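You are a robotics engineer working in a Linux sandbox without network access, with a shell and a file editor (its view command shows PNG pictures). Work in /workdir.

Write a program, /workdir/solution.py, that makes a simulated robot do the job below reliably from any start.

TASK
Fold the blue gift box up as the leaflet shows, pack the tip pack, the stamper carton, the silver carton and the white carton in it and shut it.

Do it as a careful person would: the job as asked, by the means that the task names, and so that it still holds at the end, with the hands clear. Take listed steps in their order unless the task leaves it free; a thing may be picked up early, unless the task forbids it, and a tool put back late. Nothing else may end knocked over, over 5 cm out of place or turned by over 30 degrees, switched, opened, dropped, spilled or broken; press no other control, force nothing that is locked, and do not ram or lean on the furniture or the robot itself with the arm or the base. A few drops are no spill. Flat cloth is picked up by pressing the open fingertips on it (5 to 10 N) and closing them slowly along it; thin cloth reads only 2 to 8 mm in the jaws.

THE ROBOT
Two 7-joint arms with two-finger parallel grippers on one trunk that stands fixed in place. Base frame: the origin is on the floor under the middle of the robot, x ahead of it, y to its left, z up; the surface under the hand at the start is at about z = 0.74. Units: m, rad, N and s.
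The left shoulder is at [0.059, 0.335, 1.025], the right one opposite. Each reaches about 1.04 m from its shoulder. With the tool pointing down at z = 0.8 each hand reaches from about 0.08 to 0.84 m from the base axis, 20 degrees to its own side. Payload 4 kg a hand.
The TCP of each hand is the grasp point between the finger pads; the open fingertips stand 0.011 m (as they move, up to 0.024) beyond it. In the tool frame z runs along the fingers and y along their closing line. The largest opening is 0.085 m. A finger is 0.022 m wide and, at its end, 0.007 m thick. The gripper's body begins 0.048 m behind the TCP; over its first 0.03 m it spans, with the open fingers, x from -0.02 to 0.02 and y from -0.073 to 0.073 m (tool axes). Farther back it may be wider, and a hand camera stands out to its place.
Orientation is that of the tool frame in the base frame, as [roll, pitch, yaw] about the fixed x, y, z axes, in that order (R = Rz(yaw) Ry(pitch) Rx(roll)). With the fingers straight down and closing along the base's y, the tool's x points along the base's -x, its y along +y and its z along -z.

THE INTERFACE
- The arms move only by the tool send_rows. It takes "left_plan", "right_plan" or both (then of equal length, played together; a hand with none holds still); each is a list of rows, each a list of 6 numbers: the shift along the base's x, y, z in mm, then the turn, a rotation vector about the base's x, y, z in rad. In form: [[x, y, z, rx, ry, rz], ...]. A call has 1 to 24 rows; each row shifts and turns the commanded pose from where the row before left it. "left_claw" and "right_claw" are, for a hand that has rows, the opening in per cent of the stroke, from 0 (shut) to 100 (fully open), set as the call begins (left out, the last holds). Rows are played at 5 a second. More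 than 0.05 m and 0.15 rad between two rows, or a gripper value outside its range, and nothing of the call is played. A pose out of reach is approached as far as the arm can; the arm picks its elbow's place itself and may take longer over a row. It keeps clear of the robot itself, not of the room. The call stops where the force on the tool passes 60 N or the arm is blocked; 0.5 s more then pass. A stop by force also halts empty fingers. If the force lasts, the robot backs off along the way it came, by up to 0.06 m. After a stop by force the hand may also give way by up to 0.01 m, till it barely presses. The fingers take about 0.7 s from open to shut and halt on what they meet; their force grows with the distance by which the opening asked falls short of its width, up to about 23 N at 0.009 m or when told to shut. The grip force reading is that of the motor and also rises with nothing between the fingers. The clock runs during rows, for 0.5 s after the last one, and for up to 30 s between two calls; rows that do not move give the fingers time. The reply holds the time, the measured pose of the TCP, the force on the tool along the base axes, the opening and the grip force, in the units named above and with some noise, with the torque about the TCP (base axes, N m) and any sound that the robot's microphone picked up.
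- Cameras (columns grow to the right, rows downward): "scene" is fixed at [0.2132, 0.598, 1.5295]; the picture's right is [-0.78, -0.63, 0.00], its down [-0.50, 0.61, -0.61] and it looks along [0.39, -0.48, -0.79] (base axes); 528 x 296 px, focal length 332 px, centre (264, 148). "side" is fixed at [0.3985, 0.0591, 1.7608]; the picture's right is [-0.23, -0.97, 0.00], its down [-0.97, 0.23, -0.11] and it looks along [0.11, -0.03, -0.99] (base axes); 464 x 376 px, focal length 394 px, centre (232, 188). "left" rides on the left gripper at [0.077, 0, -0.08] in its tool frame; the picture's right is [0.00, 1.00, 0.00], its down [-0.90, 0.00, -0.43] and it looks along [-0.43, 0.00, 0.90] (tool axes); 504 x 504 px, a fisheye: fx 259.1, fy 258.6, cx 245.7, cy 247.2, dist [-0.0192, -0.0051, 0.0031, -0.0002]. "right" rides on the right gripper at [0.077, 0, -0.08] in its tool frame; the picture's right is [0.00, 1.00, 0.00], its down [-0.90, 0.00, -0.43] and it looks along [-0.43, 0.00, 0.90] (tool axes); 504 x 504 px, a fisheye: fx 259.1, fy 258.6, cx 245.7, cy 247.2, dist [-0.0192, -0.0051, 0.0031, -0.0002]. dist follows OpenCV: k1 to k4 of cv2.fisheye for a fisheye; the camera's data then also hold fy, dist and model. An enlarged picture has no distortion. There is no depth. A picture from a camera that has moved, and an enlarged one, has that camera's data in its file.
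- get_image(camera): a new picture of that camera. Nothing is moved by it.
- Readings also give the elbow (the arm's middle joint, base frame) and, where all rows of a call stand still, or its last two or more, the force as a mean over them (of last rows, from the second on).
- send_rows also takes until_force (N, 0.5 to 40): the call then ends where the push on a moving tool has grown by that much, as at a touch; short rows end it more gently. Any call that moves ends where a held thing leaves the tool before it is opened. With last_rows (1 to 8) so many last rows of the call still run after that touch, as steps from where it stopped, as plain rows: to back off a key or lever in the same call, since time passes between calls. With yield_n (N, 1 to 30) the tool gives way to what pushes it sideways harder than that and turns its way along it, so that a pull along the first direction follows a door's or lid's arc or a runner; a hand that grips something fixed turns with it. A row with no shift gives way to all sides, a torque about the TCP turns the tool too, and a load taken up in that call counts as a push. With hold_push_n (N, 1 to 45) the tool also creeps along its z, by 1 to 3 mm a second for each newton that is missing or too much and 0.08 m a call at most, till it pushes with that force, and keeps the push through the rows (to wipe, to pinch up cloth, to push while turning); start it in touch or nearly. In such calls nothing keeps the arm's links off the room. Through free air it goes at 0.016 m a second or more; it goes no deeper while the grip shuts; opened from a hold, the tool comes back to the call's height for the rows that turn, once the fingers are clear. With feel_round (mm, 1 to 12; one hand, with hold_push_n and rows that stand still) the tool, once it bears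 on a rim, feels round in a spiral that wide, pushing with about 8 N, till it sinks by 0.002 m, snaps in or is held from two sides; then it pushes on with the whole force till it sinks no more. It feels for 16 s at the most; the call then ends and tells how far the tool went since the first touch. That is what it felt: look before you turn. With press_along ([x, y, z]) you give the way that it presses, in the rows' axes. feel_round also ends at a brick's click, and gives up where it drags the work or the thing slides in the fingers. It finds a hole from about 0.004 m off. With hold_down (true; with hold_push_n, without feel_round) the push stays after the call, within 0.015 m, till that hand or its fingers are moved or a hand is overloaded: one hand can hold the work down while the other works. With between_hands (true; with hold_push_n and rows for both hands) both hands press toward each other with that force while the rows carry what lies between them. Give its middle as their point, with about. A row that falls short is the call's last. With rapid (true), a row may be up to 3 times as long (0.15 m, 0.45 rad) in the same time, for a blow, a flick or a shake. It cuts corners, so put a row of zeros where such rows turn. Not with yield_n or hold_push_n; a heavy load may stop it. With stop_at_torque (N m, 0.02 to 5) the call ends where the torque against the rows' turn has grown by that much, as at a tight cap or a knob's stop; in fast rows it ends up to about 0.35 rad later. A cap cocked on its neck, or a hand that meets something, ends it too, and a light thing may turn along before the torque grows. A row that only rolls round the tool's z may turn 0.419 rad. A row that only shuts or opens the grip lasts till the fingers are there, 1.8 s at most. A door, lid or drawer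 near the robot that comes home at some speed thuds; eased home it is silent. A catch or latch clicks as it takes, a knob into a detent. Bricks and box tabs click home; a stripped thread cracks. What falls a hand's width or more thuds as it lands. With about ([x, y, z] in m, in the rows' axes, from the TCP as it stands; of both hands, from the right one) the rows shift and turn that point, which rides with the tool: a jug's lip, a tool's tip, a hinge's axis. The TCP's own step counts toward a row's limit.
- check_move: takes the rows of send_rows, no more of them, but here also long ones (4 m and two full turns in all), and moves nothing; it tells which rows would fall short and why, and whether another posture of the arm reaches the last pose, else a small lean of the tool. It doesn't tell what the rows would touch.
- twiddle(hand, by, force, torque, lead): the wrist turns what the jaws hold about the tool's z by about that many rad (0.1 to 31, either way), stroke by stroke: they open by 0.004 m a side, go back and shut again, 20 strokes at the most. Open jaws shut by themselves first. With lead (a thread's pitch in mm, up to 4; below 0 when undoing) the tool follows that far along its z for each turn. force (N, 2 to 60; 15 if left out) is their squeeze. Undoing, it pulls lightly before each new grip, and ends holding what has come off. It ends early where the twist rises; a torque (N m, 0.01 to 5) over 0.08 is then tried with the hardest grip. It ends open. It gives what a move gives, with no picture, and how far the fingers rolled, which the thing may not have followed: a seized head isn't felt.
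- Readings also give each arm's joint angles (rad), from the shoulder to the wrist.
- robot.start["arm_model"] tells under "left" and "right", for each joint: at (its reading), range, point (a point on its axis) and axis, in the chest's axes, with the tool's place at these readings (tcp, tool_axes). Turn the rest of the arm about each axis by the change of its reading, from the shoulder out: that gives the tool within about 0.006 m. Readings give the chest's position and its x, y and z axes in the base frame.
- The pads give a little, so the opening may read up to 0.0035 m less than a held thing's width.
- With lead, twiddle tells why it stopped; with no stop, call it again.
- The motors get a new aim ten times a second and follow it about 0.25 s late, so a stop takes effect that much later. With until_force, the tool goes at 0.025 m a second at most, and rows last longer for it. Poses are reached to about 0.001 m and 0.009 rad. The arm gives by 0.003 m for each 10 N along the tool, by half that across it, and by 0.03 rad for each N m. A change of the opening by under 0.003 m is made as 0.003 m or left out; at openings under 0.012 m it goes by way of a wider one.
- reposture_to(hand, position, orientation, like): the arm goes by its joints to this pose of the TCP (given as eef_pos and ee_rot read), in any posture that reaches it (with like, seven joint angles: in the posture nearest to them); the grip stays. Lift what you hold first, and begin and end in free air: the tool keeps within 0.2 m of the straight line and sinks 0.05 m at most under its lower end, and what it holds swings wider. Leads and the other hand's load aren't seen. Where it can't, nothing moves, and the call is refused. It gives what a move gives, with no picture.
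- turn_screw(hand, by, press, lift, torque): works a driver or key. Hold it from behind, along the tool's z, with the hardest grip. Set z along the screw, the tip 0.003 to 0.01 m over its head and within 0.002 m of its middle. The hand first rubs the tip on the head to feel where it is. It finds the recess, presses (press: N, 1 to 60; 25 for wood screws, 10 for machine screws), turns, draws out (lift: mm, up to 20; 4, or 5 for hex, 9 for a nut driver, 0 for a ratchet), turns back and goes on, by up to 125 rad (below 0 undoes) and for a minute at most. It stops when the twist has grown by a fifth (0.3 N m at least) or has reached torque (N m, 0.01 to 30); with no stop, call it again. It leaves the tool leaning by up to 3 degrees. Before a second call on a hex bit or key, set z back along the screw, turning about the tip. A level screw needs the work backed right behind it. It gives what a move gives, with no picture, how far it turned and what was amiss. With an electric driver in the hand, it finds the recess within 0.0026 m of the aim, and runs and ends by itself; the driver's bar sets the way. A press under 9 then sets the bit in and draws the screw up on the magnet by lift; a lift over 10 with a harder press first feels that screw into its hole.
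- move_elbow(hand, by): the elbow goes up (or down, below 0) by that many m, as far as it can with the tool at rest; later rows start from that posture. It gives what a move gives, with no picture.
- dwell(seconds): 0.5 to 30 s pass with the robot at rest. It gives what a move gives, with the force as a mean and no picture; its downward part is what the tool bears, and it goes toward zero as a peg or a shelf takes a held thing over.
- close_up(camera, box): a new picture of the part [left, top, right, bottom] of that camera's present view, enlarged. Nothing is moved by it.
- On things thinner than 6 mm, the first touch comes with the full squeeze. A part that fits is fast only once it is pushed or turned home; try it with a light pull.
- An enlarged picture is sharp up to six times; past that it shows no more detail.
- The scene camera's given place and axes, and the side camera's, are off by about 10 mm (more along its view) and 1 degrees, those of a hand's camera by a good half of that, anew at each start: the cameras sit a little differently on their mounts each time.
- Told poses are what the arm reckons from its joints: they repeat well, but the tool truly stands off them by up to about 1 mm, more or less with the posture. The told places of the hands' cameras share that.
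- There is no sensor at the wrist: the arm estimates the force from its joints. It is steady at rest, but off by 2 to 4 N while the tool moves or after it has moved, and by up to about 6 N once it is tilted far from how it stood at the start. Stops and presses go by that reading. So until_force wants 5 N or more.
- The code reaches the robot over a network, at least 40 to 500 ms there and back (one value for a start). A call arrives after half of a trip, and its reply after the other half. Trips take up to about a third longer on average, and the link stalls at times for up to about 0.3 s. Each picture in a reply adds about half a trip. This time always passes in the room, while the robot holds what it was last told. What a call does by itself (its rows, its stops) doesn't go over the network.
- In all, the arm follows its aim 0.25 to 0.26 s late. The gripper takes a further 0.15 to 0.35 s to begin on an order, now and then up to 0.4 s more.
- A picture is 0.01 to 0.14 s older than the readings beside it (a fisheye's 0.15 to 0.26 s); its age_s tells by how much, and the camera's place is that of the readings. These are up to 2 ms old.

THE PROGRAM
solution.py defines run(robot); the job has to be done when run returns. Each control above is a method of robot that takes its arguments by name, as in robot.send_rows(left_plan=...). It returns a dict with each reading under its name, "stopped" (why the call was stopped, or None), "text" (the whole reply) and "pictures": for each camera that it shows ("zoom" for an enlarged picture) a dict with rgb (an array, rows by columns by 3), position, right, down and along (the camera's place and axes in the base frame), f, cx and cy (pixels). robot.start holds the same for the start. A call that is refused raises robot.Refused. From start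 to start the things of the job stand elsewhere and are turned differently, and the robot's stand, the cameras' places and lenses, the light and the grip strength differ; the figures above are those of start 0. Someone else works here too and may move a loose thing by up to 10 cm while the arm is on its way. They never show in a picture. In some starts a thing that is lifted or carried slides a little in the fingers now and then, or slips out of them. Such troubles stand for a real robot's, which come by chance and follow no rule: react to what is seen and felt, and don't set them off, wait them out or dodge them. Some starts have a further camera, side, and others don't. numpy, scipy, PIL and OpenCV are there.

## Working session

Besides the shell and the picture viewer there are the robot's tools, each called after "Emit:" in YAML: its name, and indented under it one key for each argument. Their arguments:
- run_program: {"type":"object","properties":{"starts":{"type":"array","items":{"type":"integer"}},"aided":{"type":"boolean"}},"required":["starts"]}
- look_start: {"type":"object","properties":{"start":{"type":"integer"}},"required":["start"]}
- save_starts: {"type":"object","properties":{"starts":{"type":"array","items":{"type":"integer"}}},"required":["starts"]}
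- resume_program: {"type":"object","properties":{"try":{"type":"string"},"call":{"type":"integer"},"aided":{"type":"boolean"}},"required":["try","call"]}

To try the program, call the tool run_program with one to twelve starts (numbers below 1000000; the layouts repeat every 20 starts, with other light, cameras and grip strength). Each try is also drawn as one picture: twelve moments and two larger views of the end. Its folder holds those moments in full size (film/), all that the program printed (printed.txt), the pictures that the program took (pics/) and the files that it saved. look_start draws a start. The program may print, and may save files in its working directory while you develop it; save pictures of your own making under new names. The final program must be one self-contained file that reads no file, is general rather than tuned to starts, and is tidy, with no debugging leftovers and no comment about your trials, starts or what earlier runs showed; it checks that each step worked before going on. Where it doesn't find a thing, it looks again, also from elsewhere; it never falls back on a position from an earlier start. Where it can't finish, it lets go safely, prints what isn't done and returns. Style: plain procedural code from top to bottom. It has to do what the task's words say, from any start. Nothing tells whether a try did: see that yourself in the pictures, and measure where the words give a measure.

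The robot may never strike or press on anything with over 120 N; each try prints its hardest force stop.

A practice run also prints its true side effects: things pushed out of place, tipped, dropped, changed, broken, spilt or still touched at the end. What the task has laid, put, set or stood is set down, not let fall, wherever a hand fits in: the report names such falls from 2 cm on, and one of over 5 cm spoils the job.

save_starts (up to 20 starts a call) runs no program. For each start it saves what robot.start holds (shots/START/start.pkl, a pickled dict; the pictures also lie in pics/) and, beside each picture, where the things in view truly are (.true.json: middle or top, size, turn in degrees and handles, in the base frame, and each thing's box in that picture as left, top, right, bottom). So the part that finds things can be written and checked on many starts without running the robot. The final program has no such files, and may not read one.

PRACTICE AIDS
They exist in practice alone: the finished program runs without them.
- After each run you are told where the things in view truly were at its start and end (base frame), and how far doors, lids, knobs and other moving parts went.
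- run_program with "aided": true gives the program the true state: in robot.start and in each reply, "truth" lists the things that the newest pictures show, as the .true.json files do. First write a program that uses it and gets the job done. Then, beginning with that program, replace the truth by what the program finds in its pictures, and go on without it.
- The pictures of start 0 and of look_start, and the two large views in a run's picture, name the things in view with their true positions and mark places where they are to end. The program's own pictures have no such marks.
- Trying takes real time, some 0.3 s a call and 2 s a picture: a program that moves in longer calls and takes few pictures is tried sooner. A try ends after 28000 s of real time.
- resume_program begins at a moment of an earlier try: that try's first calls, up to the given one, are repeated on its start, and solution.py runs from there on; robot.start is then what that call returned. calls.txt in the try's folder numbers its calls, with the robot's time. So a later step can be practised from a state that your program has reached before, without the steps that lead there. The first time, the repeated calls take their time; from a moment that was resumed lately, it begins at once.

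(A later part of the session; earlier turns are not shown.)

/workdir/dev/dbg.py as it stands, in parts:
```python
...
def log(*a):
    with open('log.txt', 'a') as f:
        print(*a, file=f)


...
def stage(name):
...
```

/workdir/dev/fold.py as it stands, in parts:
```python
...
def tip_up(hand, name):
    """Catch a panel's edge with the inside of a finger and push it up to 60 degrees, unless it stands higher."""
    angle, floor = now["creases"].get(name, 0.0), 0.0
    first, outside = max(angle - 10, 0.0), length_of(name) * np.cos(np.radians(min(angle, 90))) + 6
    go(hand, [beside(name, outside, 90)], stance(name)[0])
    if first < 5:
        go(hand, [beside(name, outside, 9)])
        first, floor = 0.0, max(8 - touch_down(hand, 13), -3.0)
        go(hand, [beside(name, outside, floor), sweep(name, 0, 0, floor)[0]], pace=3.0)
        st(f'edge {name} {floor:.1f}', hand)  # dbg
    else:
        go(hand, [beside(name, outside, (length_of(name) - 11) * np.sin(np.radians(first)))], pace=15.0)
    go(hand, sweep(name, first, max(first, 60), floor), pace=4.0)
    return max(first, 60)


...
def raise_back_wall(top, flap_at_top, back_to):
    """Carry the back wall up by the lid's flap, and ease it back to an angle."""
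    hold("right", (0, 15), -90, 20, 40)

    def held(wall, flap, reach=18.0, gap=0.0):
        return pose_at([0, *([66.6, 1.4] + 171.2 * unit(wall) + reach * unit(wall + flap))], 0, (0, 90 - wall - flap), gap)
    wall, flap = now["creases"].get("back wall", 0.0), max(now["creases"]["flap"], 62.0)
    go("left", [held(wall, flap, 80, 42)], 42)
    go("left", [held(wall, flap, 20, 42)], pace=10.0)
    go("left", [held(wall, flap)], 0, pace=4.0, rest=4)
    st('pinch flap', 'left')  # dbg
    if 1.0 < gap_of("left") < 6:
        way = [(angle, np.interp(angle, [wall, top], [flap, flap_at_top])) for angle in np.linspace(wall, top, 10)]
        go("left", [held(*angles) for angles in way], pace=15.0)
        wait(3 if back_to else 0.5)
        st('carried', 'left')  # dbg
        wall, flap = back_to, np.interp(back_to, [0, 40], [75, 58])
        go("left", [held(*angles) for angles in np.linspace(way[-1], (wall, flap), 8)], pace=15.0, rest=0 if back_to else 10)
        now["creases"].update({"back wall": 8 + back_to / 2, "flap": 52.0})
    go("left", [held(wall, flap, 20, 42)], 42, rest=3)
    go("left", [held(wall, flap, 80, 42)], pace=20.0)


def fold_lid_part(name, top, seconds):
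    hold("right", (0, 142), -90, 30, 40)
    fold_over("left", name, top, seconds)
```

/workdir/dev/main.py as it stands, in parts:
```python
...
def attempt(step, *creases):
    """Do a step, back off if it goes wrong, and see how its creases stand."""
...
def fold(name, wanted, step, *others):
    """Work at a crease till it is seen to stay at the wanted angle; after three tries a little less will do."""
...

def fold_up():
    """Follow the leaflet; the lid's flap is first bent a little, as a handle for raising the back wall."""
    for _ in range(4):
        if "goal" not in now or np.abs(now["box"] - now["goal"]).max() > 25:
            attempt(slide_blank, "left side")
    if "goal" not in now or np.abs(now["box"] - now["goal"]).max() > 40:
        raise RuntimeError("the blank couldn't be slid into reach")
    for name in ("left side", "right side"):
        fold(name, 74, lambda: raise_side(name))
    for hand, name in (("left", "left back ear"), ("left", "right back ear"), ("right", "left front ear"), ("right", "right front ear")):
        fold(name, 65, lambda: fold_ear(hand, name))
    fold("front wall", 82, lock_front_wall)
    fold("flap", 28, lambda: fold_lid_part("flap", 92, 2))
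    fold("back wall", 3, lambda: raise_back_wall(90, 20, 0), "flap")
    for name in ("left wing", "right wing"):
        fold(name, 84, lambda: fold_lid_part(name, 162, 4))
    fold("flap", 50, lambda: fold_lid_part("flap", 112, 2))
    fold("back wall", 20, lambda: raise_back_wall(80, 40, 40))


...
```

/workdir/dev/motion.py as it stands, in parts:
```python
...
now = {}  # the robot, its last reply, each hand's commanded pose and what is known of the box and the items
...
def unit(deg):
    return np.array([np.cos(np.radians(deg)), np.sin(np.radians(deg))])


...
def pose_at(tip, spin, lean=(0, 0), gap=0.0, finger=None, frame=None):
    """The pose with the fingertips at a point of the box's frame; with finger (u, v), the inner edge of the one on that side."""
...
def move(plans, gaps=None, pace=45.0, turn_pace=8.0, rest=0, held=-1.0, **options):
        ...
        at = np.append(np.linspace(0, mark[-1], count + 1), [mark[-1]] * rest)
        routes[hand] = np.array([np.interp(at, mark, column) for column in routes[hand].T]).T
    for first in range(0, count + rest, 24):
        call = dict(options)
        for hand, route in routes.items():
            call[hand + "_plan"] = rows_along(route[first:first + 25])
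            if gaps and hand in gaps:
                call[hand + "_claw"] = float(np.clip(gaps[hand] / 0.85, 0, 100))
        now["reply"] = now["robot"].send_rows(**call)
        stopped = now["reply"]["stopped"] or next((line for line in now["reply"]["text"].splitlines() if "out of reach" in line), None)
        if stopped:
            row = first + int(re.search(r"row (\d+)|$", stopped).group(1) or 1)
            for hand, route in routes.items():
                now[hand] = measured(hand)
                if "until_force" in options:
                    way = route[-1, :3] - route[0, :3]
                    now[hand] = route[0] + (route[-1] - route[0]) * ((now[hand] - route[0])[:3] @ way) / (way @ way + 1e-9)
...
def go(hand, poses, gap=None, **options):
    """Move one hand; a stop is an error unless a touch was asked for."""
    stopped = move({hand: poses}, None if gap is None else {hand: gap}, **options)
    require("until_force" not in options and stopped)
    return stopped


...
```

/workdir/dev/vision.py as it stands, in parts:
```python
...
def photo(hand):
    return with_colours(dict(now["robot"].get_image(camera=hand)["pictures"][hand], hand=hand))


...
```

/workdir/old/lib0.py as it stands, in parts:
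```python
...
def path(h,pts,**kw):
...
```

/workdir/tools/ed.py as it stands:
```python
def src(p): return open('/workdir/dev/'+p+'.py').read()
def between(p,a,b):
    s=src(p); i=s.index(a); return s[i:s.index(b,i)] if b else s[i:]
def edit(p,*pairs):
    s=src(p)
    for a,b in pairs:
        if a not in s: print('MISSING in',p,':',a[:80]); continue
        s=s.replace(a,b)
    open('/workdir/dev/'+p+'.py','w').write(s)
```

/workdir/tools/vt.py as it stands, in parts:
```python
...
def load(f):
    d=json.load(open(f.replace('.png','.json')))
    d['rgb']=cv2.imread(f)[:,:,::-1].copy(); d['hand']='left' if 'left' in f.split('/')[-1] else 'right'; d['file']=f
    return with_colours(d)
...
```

```bash
cd /workdir; cat > tools/margins.py <<'EOF'
import re,glob,sys,collections,numpy as np
d=collections.defaultdict(list); e=collections.defaultdict(list); retry=collections.Counter(); runs=0
for f in sorted(glob.glob('/workdir/runs/*/log.txt')):
    if int(f.split('/')[3][:3])<int(sys.argv[1]): continue
    st=''; runs+=1
    for l in open(f):
        if l.startswith('== '): st=l[3:].split(' (')[0]; continue
        m=re.match(r'\d+s (edge [a-z ]+?|ear [a-z ]+?|pinch [a-z ]+?|squeeze 36|ridge|hold|over [a-z ]+?) (-?[\d.]+ )?[lr]:.*box\[\s*(\S+)\s+(\S+)\s*\] (\S+)',l)
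        if m:
            d[st,m[1]].append([float(m[3]),float(m[4]),float(m[5])])
            if m[2]: e[m[1]].append(float(m[2]))
print(runs,'runs')
for k,v in d.items():
    a=np.array(v); print(f'{k[0]:18s}{k[1]:22s}{len(a):3d} u {a[:,0].min():5.1f} {a[:,0].max():4.1f}  v {a[:,1].min():5.1f} {a[:,1].max():4.1f}  yaw {a[:,2].min():4.1f} {a[:,2].max():4.1f}')
for k,v in e.items(): print(k,np.percentile(v,[0,10,50,90,100]).round(1))
EOF
python3 tools/margins.py 56
```

```text
53 runs
slide             edge left side          7 u  -0.4  1.3  v  -1.9  1.6  yaw -0.6  0.4
slide             pinch left side         7 u   1.0  2.6  v  -2.4  1.3  yaw -0.8  0.4
left side         over left side          7 u  -0.2  0.7  v  -1.8  1.0  yaw -0.2  0.7
right side        edge right side         7 u  -2.8 -0.8  v  -1.4  0.3  yaw  0.4  0.9
right side        over right side         7 u  -3.7 -0.9  v  -1.6  0.3  yaw  0.4  0.9
left back ear     ear left back ear       7 u  -0.8  1.0  v  -2.0  0.8  yaw -0.2  0.2
right back ear    ear right back ear      7 u  -2.4  0.6  v  -2.9  0.8  yaw -0.0  1.8
left front ear    ear left front ear      7 u  -1.2  1.1  v  -0.9  1.7  yaw -0.4  0.4
right front ear   ear right front ear     7 u  -1.2  1.3  v  -1.0  1.4  yaw -0.4  0.5
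front             edge inner wall         7 u  -1.3  1.2  v  -0.8  1.6  yaw -0.3  0.4
front             pinch inner wall        8 u  -0.5  1.0  v  -0.4  2.7  yaw -0.5  1.0
front             squeeze 36              7 u  -0.5  2.0  v  -1.4  2.7  yaw -0.5  0.7
front             ridge                   7 u  -0.5  2.1  v  -1.4  2.2  yaw -0.6  0.7
back              edge flap               7 u  -0.9  0.8  v  -2.8 -0.5  yaw -0.5  0.4
back              over flap               7 u  -0.9  0.8  v  -2.8 -0.5  yaw -0.5  0.4
back1             pinch flap              7 u  -0.9  0.2  v  -2.0  0.0  yaw -0.5  0.2
left wing         edge left wing          7 u  -0.5  0.7  v  -0.9  0.5  yaw -0.8  0.0
left wing         over left wing          7 u  -0.3  2.1  v  -1.9 -0.5  yaw -1.3 -0.5
right wing        edge right wing         7 u  -2.1 -0.3  v  -0.9  1.4  yaw  0.1  1.1
right wing        over right wing         7 u  -2.2 -0.4  v  -1.1  1.3  yaw  0.1  1.1
flap              over flap               7 u  -1.7  0.1  v  -0.7  1.7  yaw -0.3  0.4
back2             pinch flap              7 u  -0.8  0.6  v  -2.1  1.2  yaw -0.4  0.4
shut              hold                    6 u  -0.9  0.8  v  -0.2  1.3  yaw -0.3  0.4
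fold_up           edge left side         37 u  -1.0  1.8  v  -2.0  1.4  yaw -0.7  0.6
fold_up           pinch left side        37 u   0.9  3.2  v  -1.9  1.8  yaw -0.8  0.6
left side74       over left side         37 u  -2.0  1.2  v  -2.0  1.5  yaw -0.6  0.9
right side74      edge right side        37 u  -3.2 -0.1  v  -2.4  1.2  yaw -0.3  1.5
right side74      over right side        37 u  -3.2 -0.1  v  -2.4  1.1  yaw  0.3  1.5
left back ear65   ear left back ear      37 u  -1.9  1.6  v  -1.9  1.5  yaw -0.4  0.8
right back ear65  ear right back ear     38 u  -5.6  1.5  v -12.1  3.5  yaw -1.3  1.3
left front ear65  ear left front ear     37 u  -1.8  2.7  v  -0.7  3.6  yaw -0.5  0.8
right front ear65 ear right front ear    37 u  -1.5  2.8  v  -0.8  3.4  yaw -0.5  0.8
front wall82      edge inner wall        37 u  -1.8  2.5  v  -0.8  3.3  yaw -0.4  0.9
front wall82      pinch inner wall       37 u  -1.3  2.4  v   0.2  4.3  yaw -0.2  1.1
front wall82      squeeze 36             37 u  -1.3  2.4  v   0.2  3.5  yaw -0.2  0.9
front wall82      ridge                  37 u  -1.1  3.7  v  -1.6  2.8  yaw -0.6  0.8
flap28            edge flap              37 u  -1.7  0.8  v  -3.0  1.3  yaw -0.4  0.7
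flap28            over flap              37 u  -1.7  1.1  v  -3.0  0.3  yaw -0.4  0.8
back wall3        pinch flap             39 u  -1.6  0.9  v  -2.3  2.4  yaw -0.4  0.6
left wing84       edge left wing         36 u  -0.4  1.9  v  -2.8  2.0  yaw -1.0  0.4
left wing84       over left wing         36 u   0.1  3.1  v  -3.4  1.3  yaw -1.6 -0.4
right wing84      edge right wing        36 u  -2.6  0.3  v  -2.0  2.1  yaw  0.0  1.3
right wing84      over right wing        36 u  -2.6  0.3  v  -2.0  2.1  yaw  0.2  1.4
flap50            over flap              36 u  -1.1  0.8  v  -1.7  2.4  yaw -0.6  0.6
back wall20       pinch flap             36 u  -1.6  0.9  v  -2.7  2.4  yaw -0.7  0.7
lid86             hold                   27 u  -2.1  0.8  v  -2.5  1.8  yaw -0.5  0.7
edge left side [-1.5 -1.1 -0.7 -0.4 -0.1]
edge right side [-3.  -3.  -3.  -0.6 -0.1]
edge inner wall [-3.  -0.9 -0.4  0.1  0.4]
edge flap [-3.  -0.8 -0.4 -0.   0.2]
edge left wing [-1.3 -1.  -0.7 -0.4 -0.2]
edge right wing [-3.  -3.  -3.  -0.6 -0.3]
```

```bash
cd /workdir && f=$(grep -l "ear right back ear.*-12.1" runs/*/log.txt); echo $f; sed -n '/== left back ear65/,/== right front ear65/p' $f | sed -E 's/ +/ /g' | cut -c1-170; grep -h "ear right back ear" runs/0[6-9]*/log.txt | sed -E 's/.*box//' | tr '\n' ' '; echo; for d in runs/05[6-9]* runs/06* runs/07*; do [ -f $d/log.txt ] && python3 - $d <<'EOF'
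import sys,re
L=[l for l in open(sys.argv[1]+'/log.txt') if l.startswith('== ')]
S=[(l[3:].split(' (')[0],int(re.search(r'call (\d+)',l)[1])) for l in L]
norm={'fold_up':33,'left side74':20,'right side74':29,'left back ear65':10,'right back ear65':10,'left front ear65':26,'right front ear65':10,'front wall82':46,'flap28':21,'back wall3':29,'left wing84':28,'right wing84':13,'flap50':11,'back wall20':28,'lid86':32}
o=[(a,c2-c) for (a,c),(b,c2) in zip(S,S[1:]) if a in norm and c2-c>norm[a]]
if o: print(sys.argv[1],o)
EOF
done
```

```text
runs/058_start34/log.txt
== left back ear65 (call 88, 145s) elbow before -0.1849
159s ear left back ear l:[-55.8 43.2 20.7] F[1. 0. 1.] g0.0 | LS=78 lbe=145 box[-0.6 1.3] 0.7 t0
165s look [495.3 172.2 -8.7] [189, 50] box[-0.6 1.8] 0.7 t0 lbe=88/83
== right back ear65 (call 96, 165s) elbow before -0.1849
178s ear right back ear l:[69.5 65.7 26.5] F[15. 25. 5.] g0.0 | RS=95 rbe=61 FW=3 BW=-5 box[ -5.6 -12.1] -1.3 t1
182s look [486.2 162.7 -9.5] [227, 55] box[0.5 1.4] 0.5 t0 rbe=36/33
195s ear right back ear l:[56.3 42.1 20. ] F[-0. 1. 1.] g0.0 | RS=77 rbe=145 box[1.2 3.5] 0.5 t0
199s look [487.5 163.4 -9.9] [192, 49] box[0.1 2.6] -0.1 t0 rbe=86/84
== left front ear65 (call 112, 199s) elbow before -0.1861
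209s look [489.2 166.6 -10.1] [188, 244] box[-0.3 0.3] 0.1 t0 
216s press 6.0 l:[-0.7 26. 6. ] F[-0. -1. 2.] g29.7 | box[-0.3 0.3] 0.1 t0
220s look [489.3 166.8 -10. ] [35, 195] box[-0.4 0.2] -0.0 t0 
233s ear left front ear r:[-56.2 -42.2 20.7] F[-3. -1. -0.] g0.0 | lfe=144 box[-0.4 0.2] -0.0 t0
237s look [489.2 166.8 -10. ] [40, 200] box[-0.3 0.1] -0.0 t0 lfe=86/83 lbe=88/83
== right front ear65 (call 135, 237s) elbow before -0.187
[-4.1 -3.7] 1.3 t0 [-1.  -0.8] -0.2 t0 [ 1.  -0.2] 0.3 t0 [-0.4 -0.2] 0.7 t0 [ 0.1 -1.5] 0.3 t0 [ 0.  -0.8] 0.3 t0 [ 1.1 -0.4] 0.1 t0 [0.1 0. ] 0.4 t0 [ 0.5 -1.6] 0.6 t0 [-0.4 -1.1] -0.2 t0 [ 0.2 -2.6] -0.2 t0 [ 0.6 -0.1] 0.7 t0 [-0.5 -0.2] 0.0 t0 [-0.1 -1.3] 0.6 t0 [-0.5 -1.1] 0.4 t0 [1.1 1.3] 0.5 t0 [-0.1  1. ] -0.2 t0 [0.2 0.8] 0.3 t0 [0.3 0.5] -0.0 t0 [-0.4 -1.1] 0.5 t0 [-1.7 -0.5] 0.5 t0 [ 1.5 -0.4] 0.1 t0 [-0.6  0. ] 0.2 t0 [-0.9 -0.9] -0.3 t0 [-0.8 -1.2] 0.0 t0 [-1.1 -0.5] -0.3 t0 [-1.  -0.5] 0.1 t0 [0.2 0.5] 0.1 t0 [-1.3 -1. ] 0.2 t0 
runs/058_start34 [('right back ear65', 16)]
runs/067_start44 [('lid86', 91)]
```

```bash
cd /workdir && cat > /tmp/e3.py <<'EOF'
import sys,re; sys.path.insert(0,'tools')
from ed import *
edit('fold',
("""    def held(wall, flap, reach=18.0, gap=0.0):
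        return pose_at([0, *([66.6, 1.4] + 171.2 * unit(wall) + reach * unit(wall + flap))], 0, (0, 90 - wall - flap), gap)
""", """    def held(wall, flap, reach=18.0, gap=0.0, aside=0.0):
        tip = [66.6, 1.4] + 171.2 * unit(wall) + reach * unit(wall + flap) + aside * unit(wall + flap - 90)
        return pose_at([0, *tip], 0, (0, 90 - wall - flap), gap)
"""),
("""    go("left", [held(wall, flap, 80, 42)], 42)
    go("left", [held(wall, flap, 20, 42)], pace=10.0)
""", """    to_edge = 28 * np.sin(np.radians(flap - now["creases"]["flap"]))
    go("left", [held(wall, flap, 80, 42, to_edge)], 42)
    go("left", [held(wall, flap, 34, 42, to_edge), held(wall, flap, 20, 42)], pace=10.0)
"""),
("np.cos(np.radians(min(angle, 90))) + 6", "np.cos(np.radians(min(angle, 90))) + 8"))
edit('main',
("""def fold_up():
    \"\"\"Follow the leaflet; the lid's flap is first bent a little, as a handle for raising the back wall.\"\"\"
""", """def crease_back_wall():
    \"\"\"Bend the lid's flap up a little, raise the back wall by it and lay that down again for the wings' turn.\"\"\"
    fold("flap", 28, lambda: fold_lid_part("flap", 92, 2))
    raise_back_wall(90, 20, 0)


def fold_up():
    \"\"\"Slide the blank into reach and fold it in the leaflet's order.\"\"\"
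"""),
("""    fold("flap", 28, lambda: fold_lid_part("flap", 92, 2))
    fold("back wall", 3, lambda: raise_back_wall(90, 20, 0), "flap")
""", """    fold("back wall", 3, crease_back_wall, "flap")
"""))
EOF
python3 /tmp/e3.py; grep -h "^survey" runs/0[5-9]*/log.txt | python3 -c "
import sys,re,numpy as np
A=[]
for l in sys.stdin:
    m=re.match(r'survey (\S+) \[(.*?)\]',l); c=list(map(int,m[2].split(','))); A.append((float(m[1]),min(sum(c[0::2]),sum(c[1::2]))))
print(len(A),np.percentile(A,[0,5,50,100],axis=0))"; grep -h "   look" runs/0[6-9]*/log.txt | sed -E 's/.*\] \[([0-9]+), ([0-9]+)\].*/\1 \2/' | awk '{print $1+$2}' | sort -n | head -5 | tr '\n' ' '
python3 - <<'EOF'
import re,glob,collections,numpy as np
d=collections.defaultdict(list)
key={'left side74':'LS','right side74':'RS','left back ear65':'lbe','right back ear65':'rbe','left front ear65':'lfe','right front ear65':'rfe','front wall82':'FW','flap28':'FLAP','back wall3':'BW','left wing84':'lw','right wing84':'rw','flap50':'FLAP','back wall20':'BW','lid86':'LID'}
for f in sorted(glob.glob('/workdir/runs/0[5-9]*/log.txt')):
    if int(f.split('/')[3][:3])<58: continue
    st=None;last=None
    for l in open(f):
        if l.startswith('== '):
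            if last and st in key:
                m=re.search(r'\b'+key[st]+r'=(-?\d+)/(-?\d+)',last)
                if m: d[st].append((int(m[1]),int(m[2])))
            st=l[3:].split(' (')[0]; last=None
        elif '   look' in l: last=l
print()
for k,v in d.items():
    a=np.array(v); print(f'{k:20s}',len(a),'read',a[:,0].min(),int(np.median(a[:,0])),a[:,0].max(),'true',a[:,1].min(),a[:,1].max())
EOF
```

```text
55 [[9.5582837e-01 6.8900000e+02]
 [9.9426736e-01 7.8490000e+02]
 [1.3871353e+00 9.3100000e+02]
 [1.4756402e+00 1.1190000e+03]]
179 188 189 193 193 
left side74          37 read 81 83 84 true 81 84
right side74         37 read 80 81 84 true 80 85
left back ear65      37 read 84 88 90 true 82 86
right back ear65     37 read 83 86 88 true 82 85
left front ear65     37 read 82 85 91 true 81 84
right front ear65    37 read 83 87 92 true 82 85
front wall82         37 read 89 90 92 true 89 90
flap28               37 read 38 41 43 true 37 41
back wall3           36 read 6 7 10 true 6 9
left wing84          36 read 88 90 91 true 88 91
right wing84         36 read 86 89 91 true 86 91
flap50               36 read 57 59 61 true 54 60
back wall20          36 read 27 30 37 true 25 34
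lid86                25 read 86 87 90 true 91 94
```

```bash
cd /workdir && cat > dev/x7.py <<'EOF'


def shut():
    """Practice only: shuts the lid a second time."""
    fold("lid", 86, shut_lid)
    stage('again')
    attempt(shut_lid, "lid")
EOF
./mk.py extra=x7
```

```text
1504 lines
```

Emit:
run_program:
  starts: [1015,71,74,78]
  aided: true

```text
start 1015: the program ran to its end; ended at 830 s after 467 calls; force stops 0; side effects: none; picture: runs/072_start1015/film.png
truly, at the start (base frame, m): blue gift box middle [0.486, 0.174, 0.741], turned 8.0 degrees; tip pack middle [0.363, -0.163, 0.756], turned -85.0 degrees; blue gift box inside top [0.485, 0.176, 0.743], turned 8.0 degrees; stamper carton middle [0.435, -0.153, 0.76], turned -82.0 degrees; silver carton middle [0.503, -0.143, 0.759], turned -84.0 degrees; white carton middle [0.566, -0.134, 0.759], turned -83.0 degrees; blue gift box left side middle [0.381, 0.16, 0.741], turned to -0.0 degrees (shut 90.0, open 0.0); blue gift box front wall middle [0.497, 0.084, 0.741], turned to -0.0 degrees (shut 90.0, open 0.0); blue gift box left front ear middle [0.393, 0.069, 0.741], turned to -0.0 degrees (shut 90.0, open 0.0); blue gift box wall top middle [0.501, 0.057, 0.741], turned to -0.0 degrees (shut 90.0, open 0.0); cream parts board middle [0.467, -0.148, 0.744], turned -82.0 degrees; blue gift box left back ear middle [0.369, 0.25, 0.741], turned to 0.0 degrees (shut 90.0, open 0.0); blue gift box back wall middle [0.474, 0.264, 0.741], turned to -0.0 degrees (shut 90.0, open 0.0); blue gift box inner wall middle [0.505, 0.03, 0.741], turned to 0.0 degrees (shut 90.0, open 0.0); blue gift box right side middle [0.59, 0.188, 0.741], turned to -0.0 degrees (shut 90.0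, open 0.0); blue gift box right front ear middle [0.602, 0.096, 0.741], turned to -0.0 degrees (shut 90.0, open 0.0)
truly, at the end (base frame, m): blue gift box middle [0.5, 0.166, 0.741], turned -10.0 degrees; tip pack middle [0.482, 0.173, 0.751], turned -100.0 degrees; stamper carton middle [0.523, 0.165, 0.755], turned -100.0 degrees; silver carton middle [0.445, 0.175, 0.754], turned -100.0 degrees; white carton middle [0.555, 0.158, 0.754], turned -100.0 degrees; blue gift box wall top middle [0.489, 0.103, 0.789], turned to 91.9 degrees (shut 90.0, open 0.0); blue gift box lid middle [0.501, 0.173, 0.79], turned to 91.7 degrees (shut 90.0, open 0.0); blue gift box lid flap middle [0.49, 0.112, 0.772], turned to 87.7 degrees (shut 90.0, open 0.0); blue gift box front wall middle [0.489, 0.1, 0.766], turned to 89.4 degrees (shut 90.0, open 0.0); blue gift box inner wall middle [0.49, 0.107, 0.766], turned to 87.3 degrees (shut 90.0, open 0.0); blue gift box left front ear middle [0.437, 0.112, 0.766], turned to 89.6 degrees (shut 90.0, open 0.0); blue gift box right front ear middle [0.541, 0.095, 0.766], turned to 89.6 degrees (shut 90.0, open 0.0); blue gift box left lid wing middle [0.424, 0.183, 0.773], turned to 88.3 degrees (shut 90.0, open 0.0); blue gift box right lid wing middle [0.577, 0.157, 0.773], turned to 88.6 degrees (shut 90.0, open 0.0); blue gift box left side middle [0.419, 0.18, 0.766], turned to 89.4 degrees (shut 90.0, open 0.0); blue gift box right side middle [0.58, 0.152, 0.766], turned to 89.4 degrees (shut 90.0, open 0.0)
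truly, parts that move: blue gift box left side turns from 90 (shut) to 0 (open) degrees: -0 at the start, -0 to 144.4 on the way, 89.4 at the end; blue gift box front wall turns from 90 (shut) to 0 (open) degrees: -0 at the start, -0.2 to 90.6 on the way, 89.4 at the end; blue gift box left front ear turns from 90 (shut) to 0 (open) degrees: -0 at the start, -22.3 to 144 on the way, 89.6 at the end; blue gift box wall top turns from 90 (shut) to 0 (open) degrees: -0 at the start, -1.3 to 94.9 on the way, 91.9 at the end; blue gift box left back ear turns from 90 (shut) to 0 (open) degrees: 0 at the start, -22.3 to 143.6 on the way, 89.4 at the end; blue gift box back wall turns from 90 (shut) to 0 (open) degrees: -0 at the start, -0.9 to 90.5 on the way, 87.3 at the end; blue gift box inner wall turns from 90 (shut) to 0 (open) degrees: 0 at the start, 0 to 124.5 on the way, 87.3 at the end; blue gift box right side turns from 90 (shut) to 0 (open) degrees: -0 at the start, -0 to 142.5 on the way, 89.4 at the end
The box is folded, packed and shut.

start 71: the program ran to its end; ended at 110 s after 57 calls; force stops 0; side effects: none; picture: runs/072_start71/film.png
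truly, at the start (base frame, m): blue gift box middle [0.465, 0.176, 0.741], turned -132.0 degrees; tip pack middle [0.352, -0.18, 0.756], turned -76.0 degrees; blue gift box inside top [0.466, 0.175, 0.743], turned -132.0 degrees; stamper carton middle [0.422, -0.159, 0.76], turned -73.0 degrees; silver carton middle [0.487, -0.14, 0.759], turned -75.0 degrees; white carton middle [0.548, -0.121, 0.759], turned -74.0 degrees; blue gift box back wall middle [0.532, 0.115, 0.741], turned to -0.0 degrees (shut 90.0, open 0.0); blue gift box left back ear middle [0.602, 0.194, 0.741], turned to 0.0 degrees (shut 90.0, open 0.0); blue gift box left side middle [0.535, 0.255, 0.741], turned to -0.0 degrees (shut 90.0, open 0.0); cream parts board middle [0.452, -0.15, 0.744], turned -73.0 degrees; blue gift box lid middle [0.596, 0.058, 0.741], turned to -0.0 degrees (shut 90.0, open 0.0); blue gift box right back ear middle [0.462, 0.037, 0.741], turned to 0.0 degrees (shut 90.0, open 0.0); blue gift box right side middle [0.394, 0.097, 0.741], turned to -0.0 degrees (shut 90.0, open 0.0); blue gift box front wall middle [0.397, 0.236, 0.741], turned to -0.0 degrees (shut 90.0, open 0.0); blue gift box left lid wing middle [0.661, 0.127, 0.741], turned to 0.0 degrees (shut 90.0, open 0.0); blue gift box left front ear middle [0.466, 0.316, 0.741], turned to -0.0 degrees (shut 90.0, open 0.0)
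truly, at the end (base frame, m): blue gift box middle [0.496, 0.174, 0.742], turned -9.0 degrees; tip pack middle [0.352, -0.18, 0.756], turned -76.0 degrees; blue gift box inside top [0.497, 0.176, 0.743], turned -9.0 degrees; stamper carton middle [0.422, -0.159, 0.76], turned -73.0 degrees; silver carton middle [0.487, -0.14, 0.759], turned -75.0 degrees; white carton middle [0.548, -0.121, 0.759], turned -74.0 degrees; blue gift box front wall middle [0.482, 0.085, 0.742], turned to 0.2 degrees (shut 90.0, open 0.0); blue gift box wall top middle [0.477, 0.058, 0.742], turned to -0.0 degrees (shut 90.0, open 0.0); blue gift box left front ear middle [0.387, 0.099, 0.761], turned to -0.0 degrees (shut 90.0, open 0.0); blue gift box inner wall middle [0.473, 0.031, 0.742], turned to -0.0 degrees (shut 90.0, open 0.0); blue gift box left side middle [0.402, 0.19, 0.761], turned to 52.5 degrees (shut 90.0, open 0.0); blue gift box right front ear middle [0.586, 0.066, 0.742], turned to 0.2 degrees (shut 90.0, open 0.0); blue gift box right side middle [0.601, 0.157, 0.742], turned to 0.7 degrees (shut 90.0, open 0.0); blue gift box back wall middle [0.511, 0.264, 0.742], turned to -0.0 degrees (shut 90.0, open 0.0); blue gift box left back ear middle [0.416, 0.279, 0.761], turned to 0.1 degrees (shut 90.0, open 0.0); blue gift box right back ear middle [0.615, 0.246, 0.742], turned to 0.2 degrees (shut 90.0, open 0.0)
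truly, parts that move: blue gift box back wall turns from 90 (shut) to 0 (open) degrees: -0 at the start, -0 to 0.2 on the way, -0 at the end; blue gift box left back ear turns from 90 (shut) to 0 (open) degrees: 0 at the start, 0 to 0.1 on the way, 0.1 at the end; blue gift box left side turns from 90 (shut) to 0 (open) degrees: -0 at the start, -0 to 105.3 on the way, 52.5 at the end; blue gift box lid turns from 90 (shut) to 0 (open) degrees: -0 at the start, -0 to -0 on the way, 0 at the end; blue gift box right back ear turns from 90 (shut) to 0 (open) degrees: 0 at the start, 0 to 0.2 on the way, 0.2 at the end; blue gift box right side turns from 90 (shut) to 0 (open) degrees: -0 at the start, -0 to 0.7 on the way, 0.7 at the end; blue gift box front wall turns from 90 (shut) to 0 (open) degrees: -0 at the start, -0 to 0.2 on the way, 0.2 at the end; blue gift box left lid wing turns from 90 (shut) to 0 (open) degrees: 0 at the start, 0 to 0 on the way, -0 at the end
At the left side: a move was stopped: right hand out of reach, approached as far as the arm can: row 4 (row 4: joint 5, 7 at its end (1 is at the shoulder); short by 0.003 m and 0.14 rad)
Not done: folding the box, packing it, shutting it (a move was stopped: right hand out of reach, approached as far as the arm can: row 1 (row 1: joint 5, 7 at its end (1 is at the shoulder); short by 0.004 m and 0.14 rad)).

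start 74: the program ran to its end; ended at 929 s after 466 calls; force stops 0; side effects: none; picture: runs/072_start74/film.png
truly, at the start (base frame, m): blue gift box middle [0.389, 0.149, 0.741], turned -55.0 degrees; tip pack middle [0.437, -0.114, 0.756], turned -118.0 degrees; blue gift box inside top [0.391, 0.15, 0.743], turned -55.0 degrees; stamper carton middle [0.504, -0.145, 0.76], turned -115.0 degrees; silver carton middle [0.565, -0.173, 0.759], turned -117.0 degrees; white carton middle [0.623, -0.2, 0.759], turned -116.0 degrees; blue gift box back wall middle [0.464, 0.201, 0.741], turned to -0.0 degrees (shut 90.0, open 0.0); blue gift box right back ear middle [0.524, 0.114, 0.741], turned to 0.0 degrees (shut 90.0, open 0.0); blue gift box lid middle [0.534, 0.25, 0.741], turned to -0.0 degrees (shut 90.0, open 0.0); blue gift box right lid wing middle [0.591, 0.174, 0.741], turned to 0.0 degrees (shut 90.0, open 0.0); blue gift box right side middle [0.45, 0.062, 0.741], turned to -0.0 degrees (shut 90.0, open 0.0); blue gift box lid flap middle [0.601, 0.296, 0.741], turned to -0.0 degrees (shut 90.0, open 0.0); blue gift box left lid wing middle [0.482, 0.329, 0.741], turned to 0.0 degrees (shut 90.0, open 0.0); blue gift box left back ear middle [0.403, 0.287, 0.741], turned to 0.0 degrees (shut 90.0, open 0.0); blue gift box left side middle [0.329, 0.236, 0.741], turned to -0.0 degrees (shut 90.0, open 0.0); blue gift box front wall middle [0.315, 0.097, 0.741], turned to -0.0 degrees (shut 90.0, open 0.0)
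truly, at the end (base frame, m): blue gift box middle [0.5, 0.168, 0.741], turned -9.0 degrees; tip pack middle [0.481, 0.176, 0.751], turned -99.0 degrees; blue gift box inside top [0.5, 0.17, 0.743], turned -9.0 degrees; stamper carton middle [0.521, 0.167, 0.755], turned -99.0 degrees; silver carton middle [0.444, 0.176, 0.754], turned -99.0 degrees; white carton middle [0.554, 0.158, 0.754], turned -99.0 degrees; blue gift box wall top middle [0.49, 0.105, 0.789], turned to 92.0 degrees (shut 90.0, open 0.0); blue gift box lid middle [0.501, 0.175, 0.79], turned to 91.9 degrees (shut 90.0, open 0.0); blue gift box lid flap middle [0.491, 0.113, 0.772], turned to 87.6 degrees (shut 90.0, open 0.0); blue gift box front wall middle [0.49, 0.102, 0.766], turned to 89.4 degrees (shut 90.0, open 0.0); blue gift box inner wall middle [0.491, 0.109, 0.766], turned to 87.1 degrees (shut 90.0, open 0.0); blue gift box left front ear middle [0.438, 0.113, 0.766], turned to 89.6 degrees (shut 90.0, open 0.0); blue gift box right front ear middle [0.542, 0.097, 0.766], turned to 89.6 degrees (shut 90.0, open 0.0); blue gift box left lid wing middle [0.424, 0.184, 0.773], turned to 89.5 degrees (shut 90.0, open 0.0); blue gift box right lid wing middle [0.577, 0.16, 0.773], turned to 87.9 degrees (shut 90.0, open 0.0); blue gift box left side middle [0.419, 0.18, 0.766], turned to 89.5 degrees (shut 90.0, open 0.0)
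truly, parts that move: blue gift box back wall turns from 90 (shut) to 0 (open) degrees: -0 at the start, -0.8 to 90.5 on the way, 87.3 at the end; blue gift box right back ear turns from 90 (shut) to 0 (open) degrees: 0 at the start, -20 to 143.5 on the way, 89.4 at the end; blue gift box lid turns from 90 (shut) to 0 (open) degrees: -0 at the start, -0.7 to 91.9 on the way, 91.9 at the end; blue gift box right lid wing turns from 90 (shut) to 0 (open) degrees: 0 at the start, 0 to 152.4 on the way, 87.9 at the end; blue gift box right side turns from 90 (shut) to 0 (open) degrees: -0 at the start, -0 to 143.6 on the way, 89.5 at the end; blue gift box lid flap turns from 90 (shut) to 0 (open) degrees: -0 at the start, -0 to 106.1 on the way, 87.6 at the end; blue gift box left lid wing turns from 90 (shut) to 0 (open) degrees: 0 at the start, 0 to 154.8 on the way, 89.5 at the end; blue gift box left back ear turns from 90 (shut) to 0 (open) degrees: 0 at the start, -20.4 to 145.3 on the way, 89.4 at the end
The box is folded, packed and shut.

start 78: the program ran to its end; ended at 799 s after 467 calls; force stops 0; side effects: none; picture: runs/072_start78/film.png
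truly, at the start (base frame, m): blue gift box middle [0.402, 0.173, 0.741], turned -109.0 degrees; tip pack middle [0.42, -0.171, 0.756], turned -98.0 degrees; blue gift box inside top [0.403, 0.173, 0.743], turned -109.0 degrees; stamper carton middle [0.493, -0.178, 0.76], turned -95.0 degrees; silver carton middle [0.561, -0.184, 0.759], turned -97.0 degrees; white carton middle [0.625, -0.189, 0.759], turned -96.0 degrees; blue gift box back wall middle [0.488, 0.144, 0.741], turned to -0.0 degrees (shut 90.0, open 0.0); blue gift box left back ear middle [0.522, 0.243, 0.741], turned to 0.0 degrees (shut 90.0, open 0.0); blue gift box left lid wing middle [0.602, 0.204, 0.741], turned to 0.0 degrees (shut 90.0, open 0.0); blue gift box lid middle [0.568, 0.116, 0.741], turned to -0.0 degrees (shut 90.0, open 0.0); blue gift box left side middle [0.436, 0.273, 0.741], turned to -0.0 degrees (shut 90.0, open 0.0); blue gift box right back ear middle [0.453, 0.044, 0.741], turned to 0.0 degrees (shut 90.0, open 0.0); blue gift box right lid wing middle [0.54, 0.025, 0.741], turned to 0.0 degrees (shut 90.0, open 0.0); blue gift box lid flap middle [0.645, 0.089, 0.741], turned to -0.0 degrees (shut 90.0, open 0.0); blue gift box right side middle [0.367, 0.074, 0.741], turned to -0.0 degrees (shut 90.0, open 0.0); blue gift box front wall middle [0.316, 0.203, 0.741], turned to -0.0 degrees (shut 90.0, open 0.0)
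truly, at the end (base frame, m): blue gift box middle [0.501, 0.164, 0.741], turned -9.0 degrees; tip pack middle [0.482, 0.171, 0.751], turned -99.0 degrees; blue gift box inside top [0.501, 0.165, 0.743], turned -9.0 degrees; stamper carton middle [0.524, 0.16, 0.755], turned -99.0 degrees; silver carton middle [0.447, 0.171, 0.754], turned -99.0 degrees; white carton middle [0.556, 0.154, 0.754], turned -99.0 degrees; blue gift box wall top middle [0.491, 0.101, 0.789], turned to 92.3 degrees (shut 90.0, open 0.0); blue gift box lid flap middle [0.493, 0.109, 0.772], turned to 87.6 degrees (shut 90.0, open 0.0); blue gift box lid middle [0.502, 0.171, 0.79], turned to 91.9 degrees (shut 90.0, open 0.0); blue gift box front wall middle [0.491, 0.098, 0.766], turned to 89.4 degrees (shut 90.0, open 0.0); blue gift box inner wall middle [0.492, 0.105, 0.766], turned to 86.8 degrees (shut 90.0, open 0.0); blue gift box left front ear middle [0.44, 0.109, 0.766], turned to 89.6 degrees (shut 90.0, open 0.0); blue gift box right front ear middle [0.543, 0.093, 0.766], turned to 89.6 degrees (shut 90.0, open 0.0); blue gift box left lid wing middle [0.425, 0.179, 0.773], turned to 89.0 degrees (shut 90.0, open 0.0); blue gift box right lid wing middle [0.578, 0.156, 0.773], turned to 87.7 degrees (shut 90.0, open 0.0); blue gift box left side middle [0.42, 0.176, 0.766], turned to 89.5 degrees (shut 90.0, open 0.0)
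truly, parts that move: blue gift box back wall turns from 90 (shut) to 0 (open) degrees: -0 at the start, -1.1 to 90.5 on the way, 87.3 at the end; blue gift box left back ear turns from 90 (shut) to 0 (open) degrees: 0 at the start, -23 to 147.5 on the way, 89.4 at the end; blue gift box left lid wing turns from 90 (shut) to 0 (open) degrees: 0 at the start, 0 to 155.2 on the way, 89 at the end; blue gift box lid turns from 90 (shut) to 0 (open) degrees: -0 at the start, -0.8 to 91.9 on the way, 91.9 at the end; blue gift box left side turns from 90 (shut) to 0 (open) degrees: -0 at the start, -0 to 144.6 on the way, 89.5 at the end; blue gift box right back ear turns from 90 (shut) to 0 (open) degrees: 0 at the start, -15.2 to 144.6 on the way, 89.4 at the end; blue gift box right lid wing turns from 90 (shut) to 0 (open) degrees: 0 at the start, 0 to 151.6 on the way, 87.7 at the end; blue gift box lid flap turns from 90 (shut) to 0 (open) degrees: -0 at the start, -0 to 108 on the way, 87.6 at the end
The box is folded, packed and shut.
```

```bash
cd /workdir; sed -E 's/ +/ /g' runs/072_start71/log.txt | cut -c1-220; cat runs/072_start71/calls.txt | tr '\n' ';' | sed 's/send_rows/sr/g; s/get_image/im/g' | cut -c1-1200; python3 - <<'EOF'
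import pickle
s=pickle.load(open('/workdir/shots/11/start.pkl','rb'))
for h in ('left','right'):
    print(h,s[h+'_joint angles'],s[h+'_eef_pos'],s[h+'_elbow'])
    m=s['arm_model'][h]
    print({k:(v if k!='joints' else [(j['at'],j['range']) for j in v]) for k,v in m.items()})
EOF
```

```text
survey 1.342678 [257, 268, 283, 193, 291, 235, 288, 224] [ 464.6 175.7 740. -131.7] {'left': array([-0.4, 2.9, 19.7, -0.8, 0.3, -0.3]), 'right': array([ 0.1, -4.4, 10.6, -0.1, 0. , -0.3])}
== fold_up (call 15, 20s) elbow before -0.423
31s press 8.1 r:[45.7 13.7 8.2] F[2. 1. 2.] g60.5 | box[-0.5 0.1] -0.3 t0
39s look [ 463.9 176.5 -131.6] [247, 94] box[-0.4 1.1] -0.4 t0 
49s edge left side -3.0 l:[-86.5 10.8 2. ] F[-13. 0. 2.] g85.6 | box[0.3 0.4] -0.4 t0
54s tipped left side l:[-29.4 9.7 39.3] F[-2. 1. 0.] g85.3 | LS=105 box[1. 1.1] 0.6 t0
57s backed left side l:[-78.8 8.9 19.2] F[1. 2. 0.] g85.3 | LS=52 box[1. 1.1] 0.6 t0
62s pinch left side l:[-81.7 9.2 17.4] F[2. 1. 4.] g2.8 | LS=87 box[1. 1.1] 0.6 t0
80s slid l:[-82.9 10.5 19. ] F[1. 2. 0.] g2.8 | box[-0.2 1. ] 0.0 t1
87s look [497. 173.8 -9.3] [268, 234] box[-1. -0.] 0.3 t0 LS=52/52
== left side74 (call 44, 87s) elbow before -0.3669
 >> right hand out of reach, approached as far as the arm can: row 4 (row 4: joint 5, 7 at its end (1 is at the shoulder); short by 0.003 m and 0.14 rad)
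!! a move was stopped: right hand out of reach, approached as far as the arm can: row 4 (row 4: joint 5, 7 at its end (1 is at the shoulder); short by 0.003 m and 0.14 rad)
Not done: a move was stopped: right hand out of reach, approached as far as the arm can: row 1 (row 1: joint 5, 7 at its end (1 is at the shoulder); short by 0.004 m and 0.14 rad)
1 1.9 s move_elbow;2 4.3 s move_elbow;3 6.8 s sr;4 7.0 s im;5 7.3 s im;6 9.9 s sr;7 10.2 s im;8 10.5 s im;9 16.1 s sr;10 17.0 s sr;11 17.2 s im;12 17.6 s im;13 20.2 s sr;14 20.4 s im;15 20.8 s im;16 27.1 s sr;17 28.0 s sr;18 31.1 s sr;19 33.3 s sr;20 35.7 s sr;21 39.0 s sr;22 39.2 s im;23 39.5 s im;24 44.0 s sr;25 45.1 s sr;26 46.8 s sr;27 48.9 s sr;28 51.8 s sr;29 53.7 s sr;30 56.6 s sr;31 58.7 s sr;32 60.6 s sr;33 62.5 s sr;34 65.8 s sr;35 67.4 s sr;36 68.3 s sr;37 71.6 s sr;38 77.1 s sr;39 80.5 s sr;40 82.8 s sr;41 84.5 s sr;42 87.2 s sr;43 87.4 s im;44 87.7 s im;45 94.2 s sr;46 95.7 s sr;47 96.9 s dwell;48 98.4 s sr;49 99.3 s sr;50 101.2 s sr;51 102.1 s sr;52 103.5 s sr;53 104.7 s dwell;54 106.2 s sr;55 107.1 s sr;56 108.6 s sr;57 109.5 s sr;
left [0.099, 0.309, -0.51, 1.412, 0.15, 1.459, 2.534] [0.4381, 0.1403, 1.083] [0.1851, 0.3239, 1.4269]
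{'at': [0.09966, 0.30892, -0.51051, 1.41267, 0.15027, 1.45822, 2.53439], 'range': [[-3.05433, 3.05433], [-2.19911, 2.19911], [-3.05433, 3.05433], [0.03491, 2.53073], [-3.05433, 3.05433], [-2.04204, 2.04204], [-3.05433, 3.05433]], 'point': [[0.06, 0.33, -0.1284], [0.0605, 0.3353, 0.0], [0.1248, 0.3353, 0.2004], [0.185, 0.3237, 0.4018], [0.3516, 0.2004, 0.3794], [0.438, 0.1403, 0.3676], [0.438, 0.1401, 0.2001]], 'axis': [[0.0, 0.0, -1.0], [0.0995, 0.995, 0.0], [0.3025, -0.0302, 0.9527], [0.5499, 0.8219, -0.1485], [0.8164, -0.5665, -0.1119], [0.5701, 0.8216, 0.0003], [0.0005, 0.0, -1.0]], 'slides': [False, False, False, False, False, False, False], 'tcp': [0.4381, 0.1401, 0.0581], 'tool_axes': [[-1.0, -0.0005, -0.0005], [-0.0005, 1.0, 0.0], [0.0005, 0.0, -1.0]]}
right [-0.435, 0.524, -0.99, 1.573, 0.45, 1.29, 2.52] [0.4866, -0.2424, 0.9982] [0.2429, -0.4241, 1.392]
{'at': [-0.43389, 0.5229, -0.98978, 1.57341, 0.45012, 1.2891, 2.52043], 'range': [[-3.05433, 3.05433], [-2.19911, 2.19911], [-3.05433, 3.05433], [0.03491, 2.53073], [-3.05433, 3.05433], [-2.04204, 2.04204], [-3.05433, 3.05433]], 'point': [[0.06, -0.33, -0.1284], [0.0577, -0.3349, 0.0], [0.1504, -0.3848, 0.1823], [0.243, -0.4239, 0.3672], [0.4032, -0.3022, 0.3123], [0.4859, -0.2429, 0.283], [0.4861, -0.2427, 0.1155]], 'axis': [[0.0, 0.0, 1.0], [0.4204, 0.9073, 0.0], [-0.4531, 0.21, -0.8664], [-0.4264, 0.8024, 0.4175], [-0.7817, -0.5591, 0.2763], [-0.5819, 0.8132, -0.0007], [-0.0018, -0.0004, 1.0]], 'slides': [False, False, False, False, False, False, False], 'tcp': [0.4864, -0.2426, -0.0265], 'tool_axes': [[-1.0, 0.0001, -0.0018], [0.0001, 1.0, 0.0004], [0.0018, 0.0004, -1.0]]}
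```

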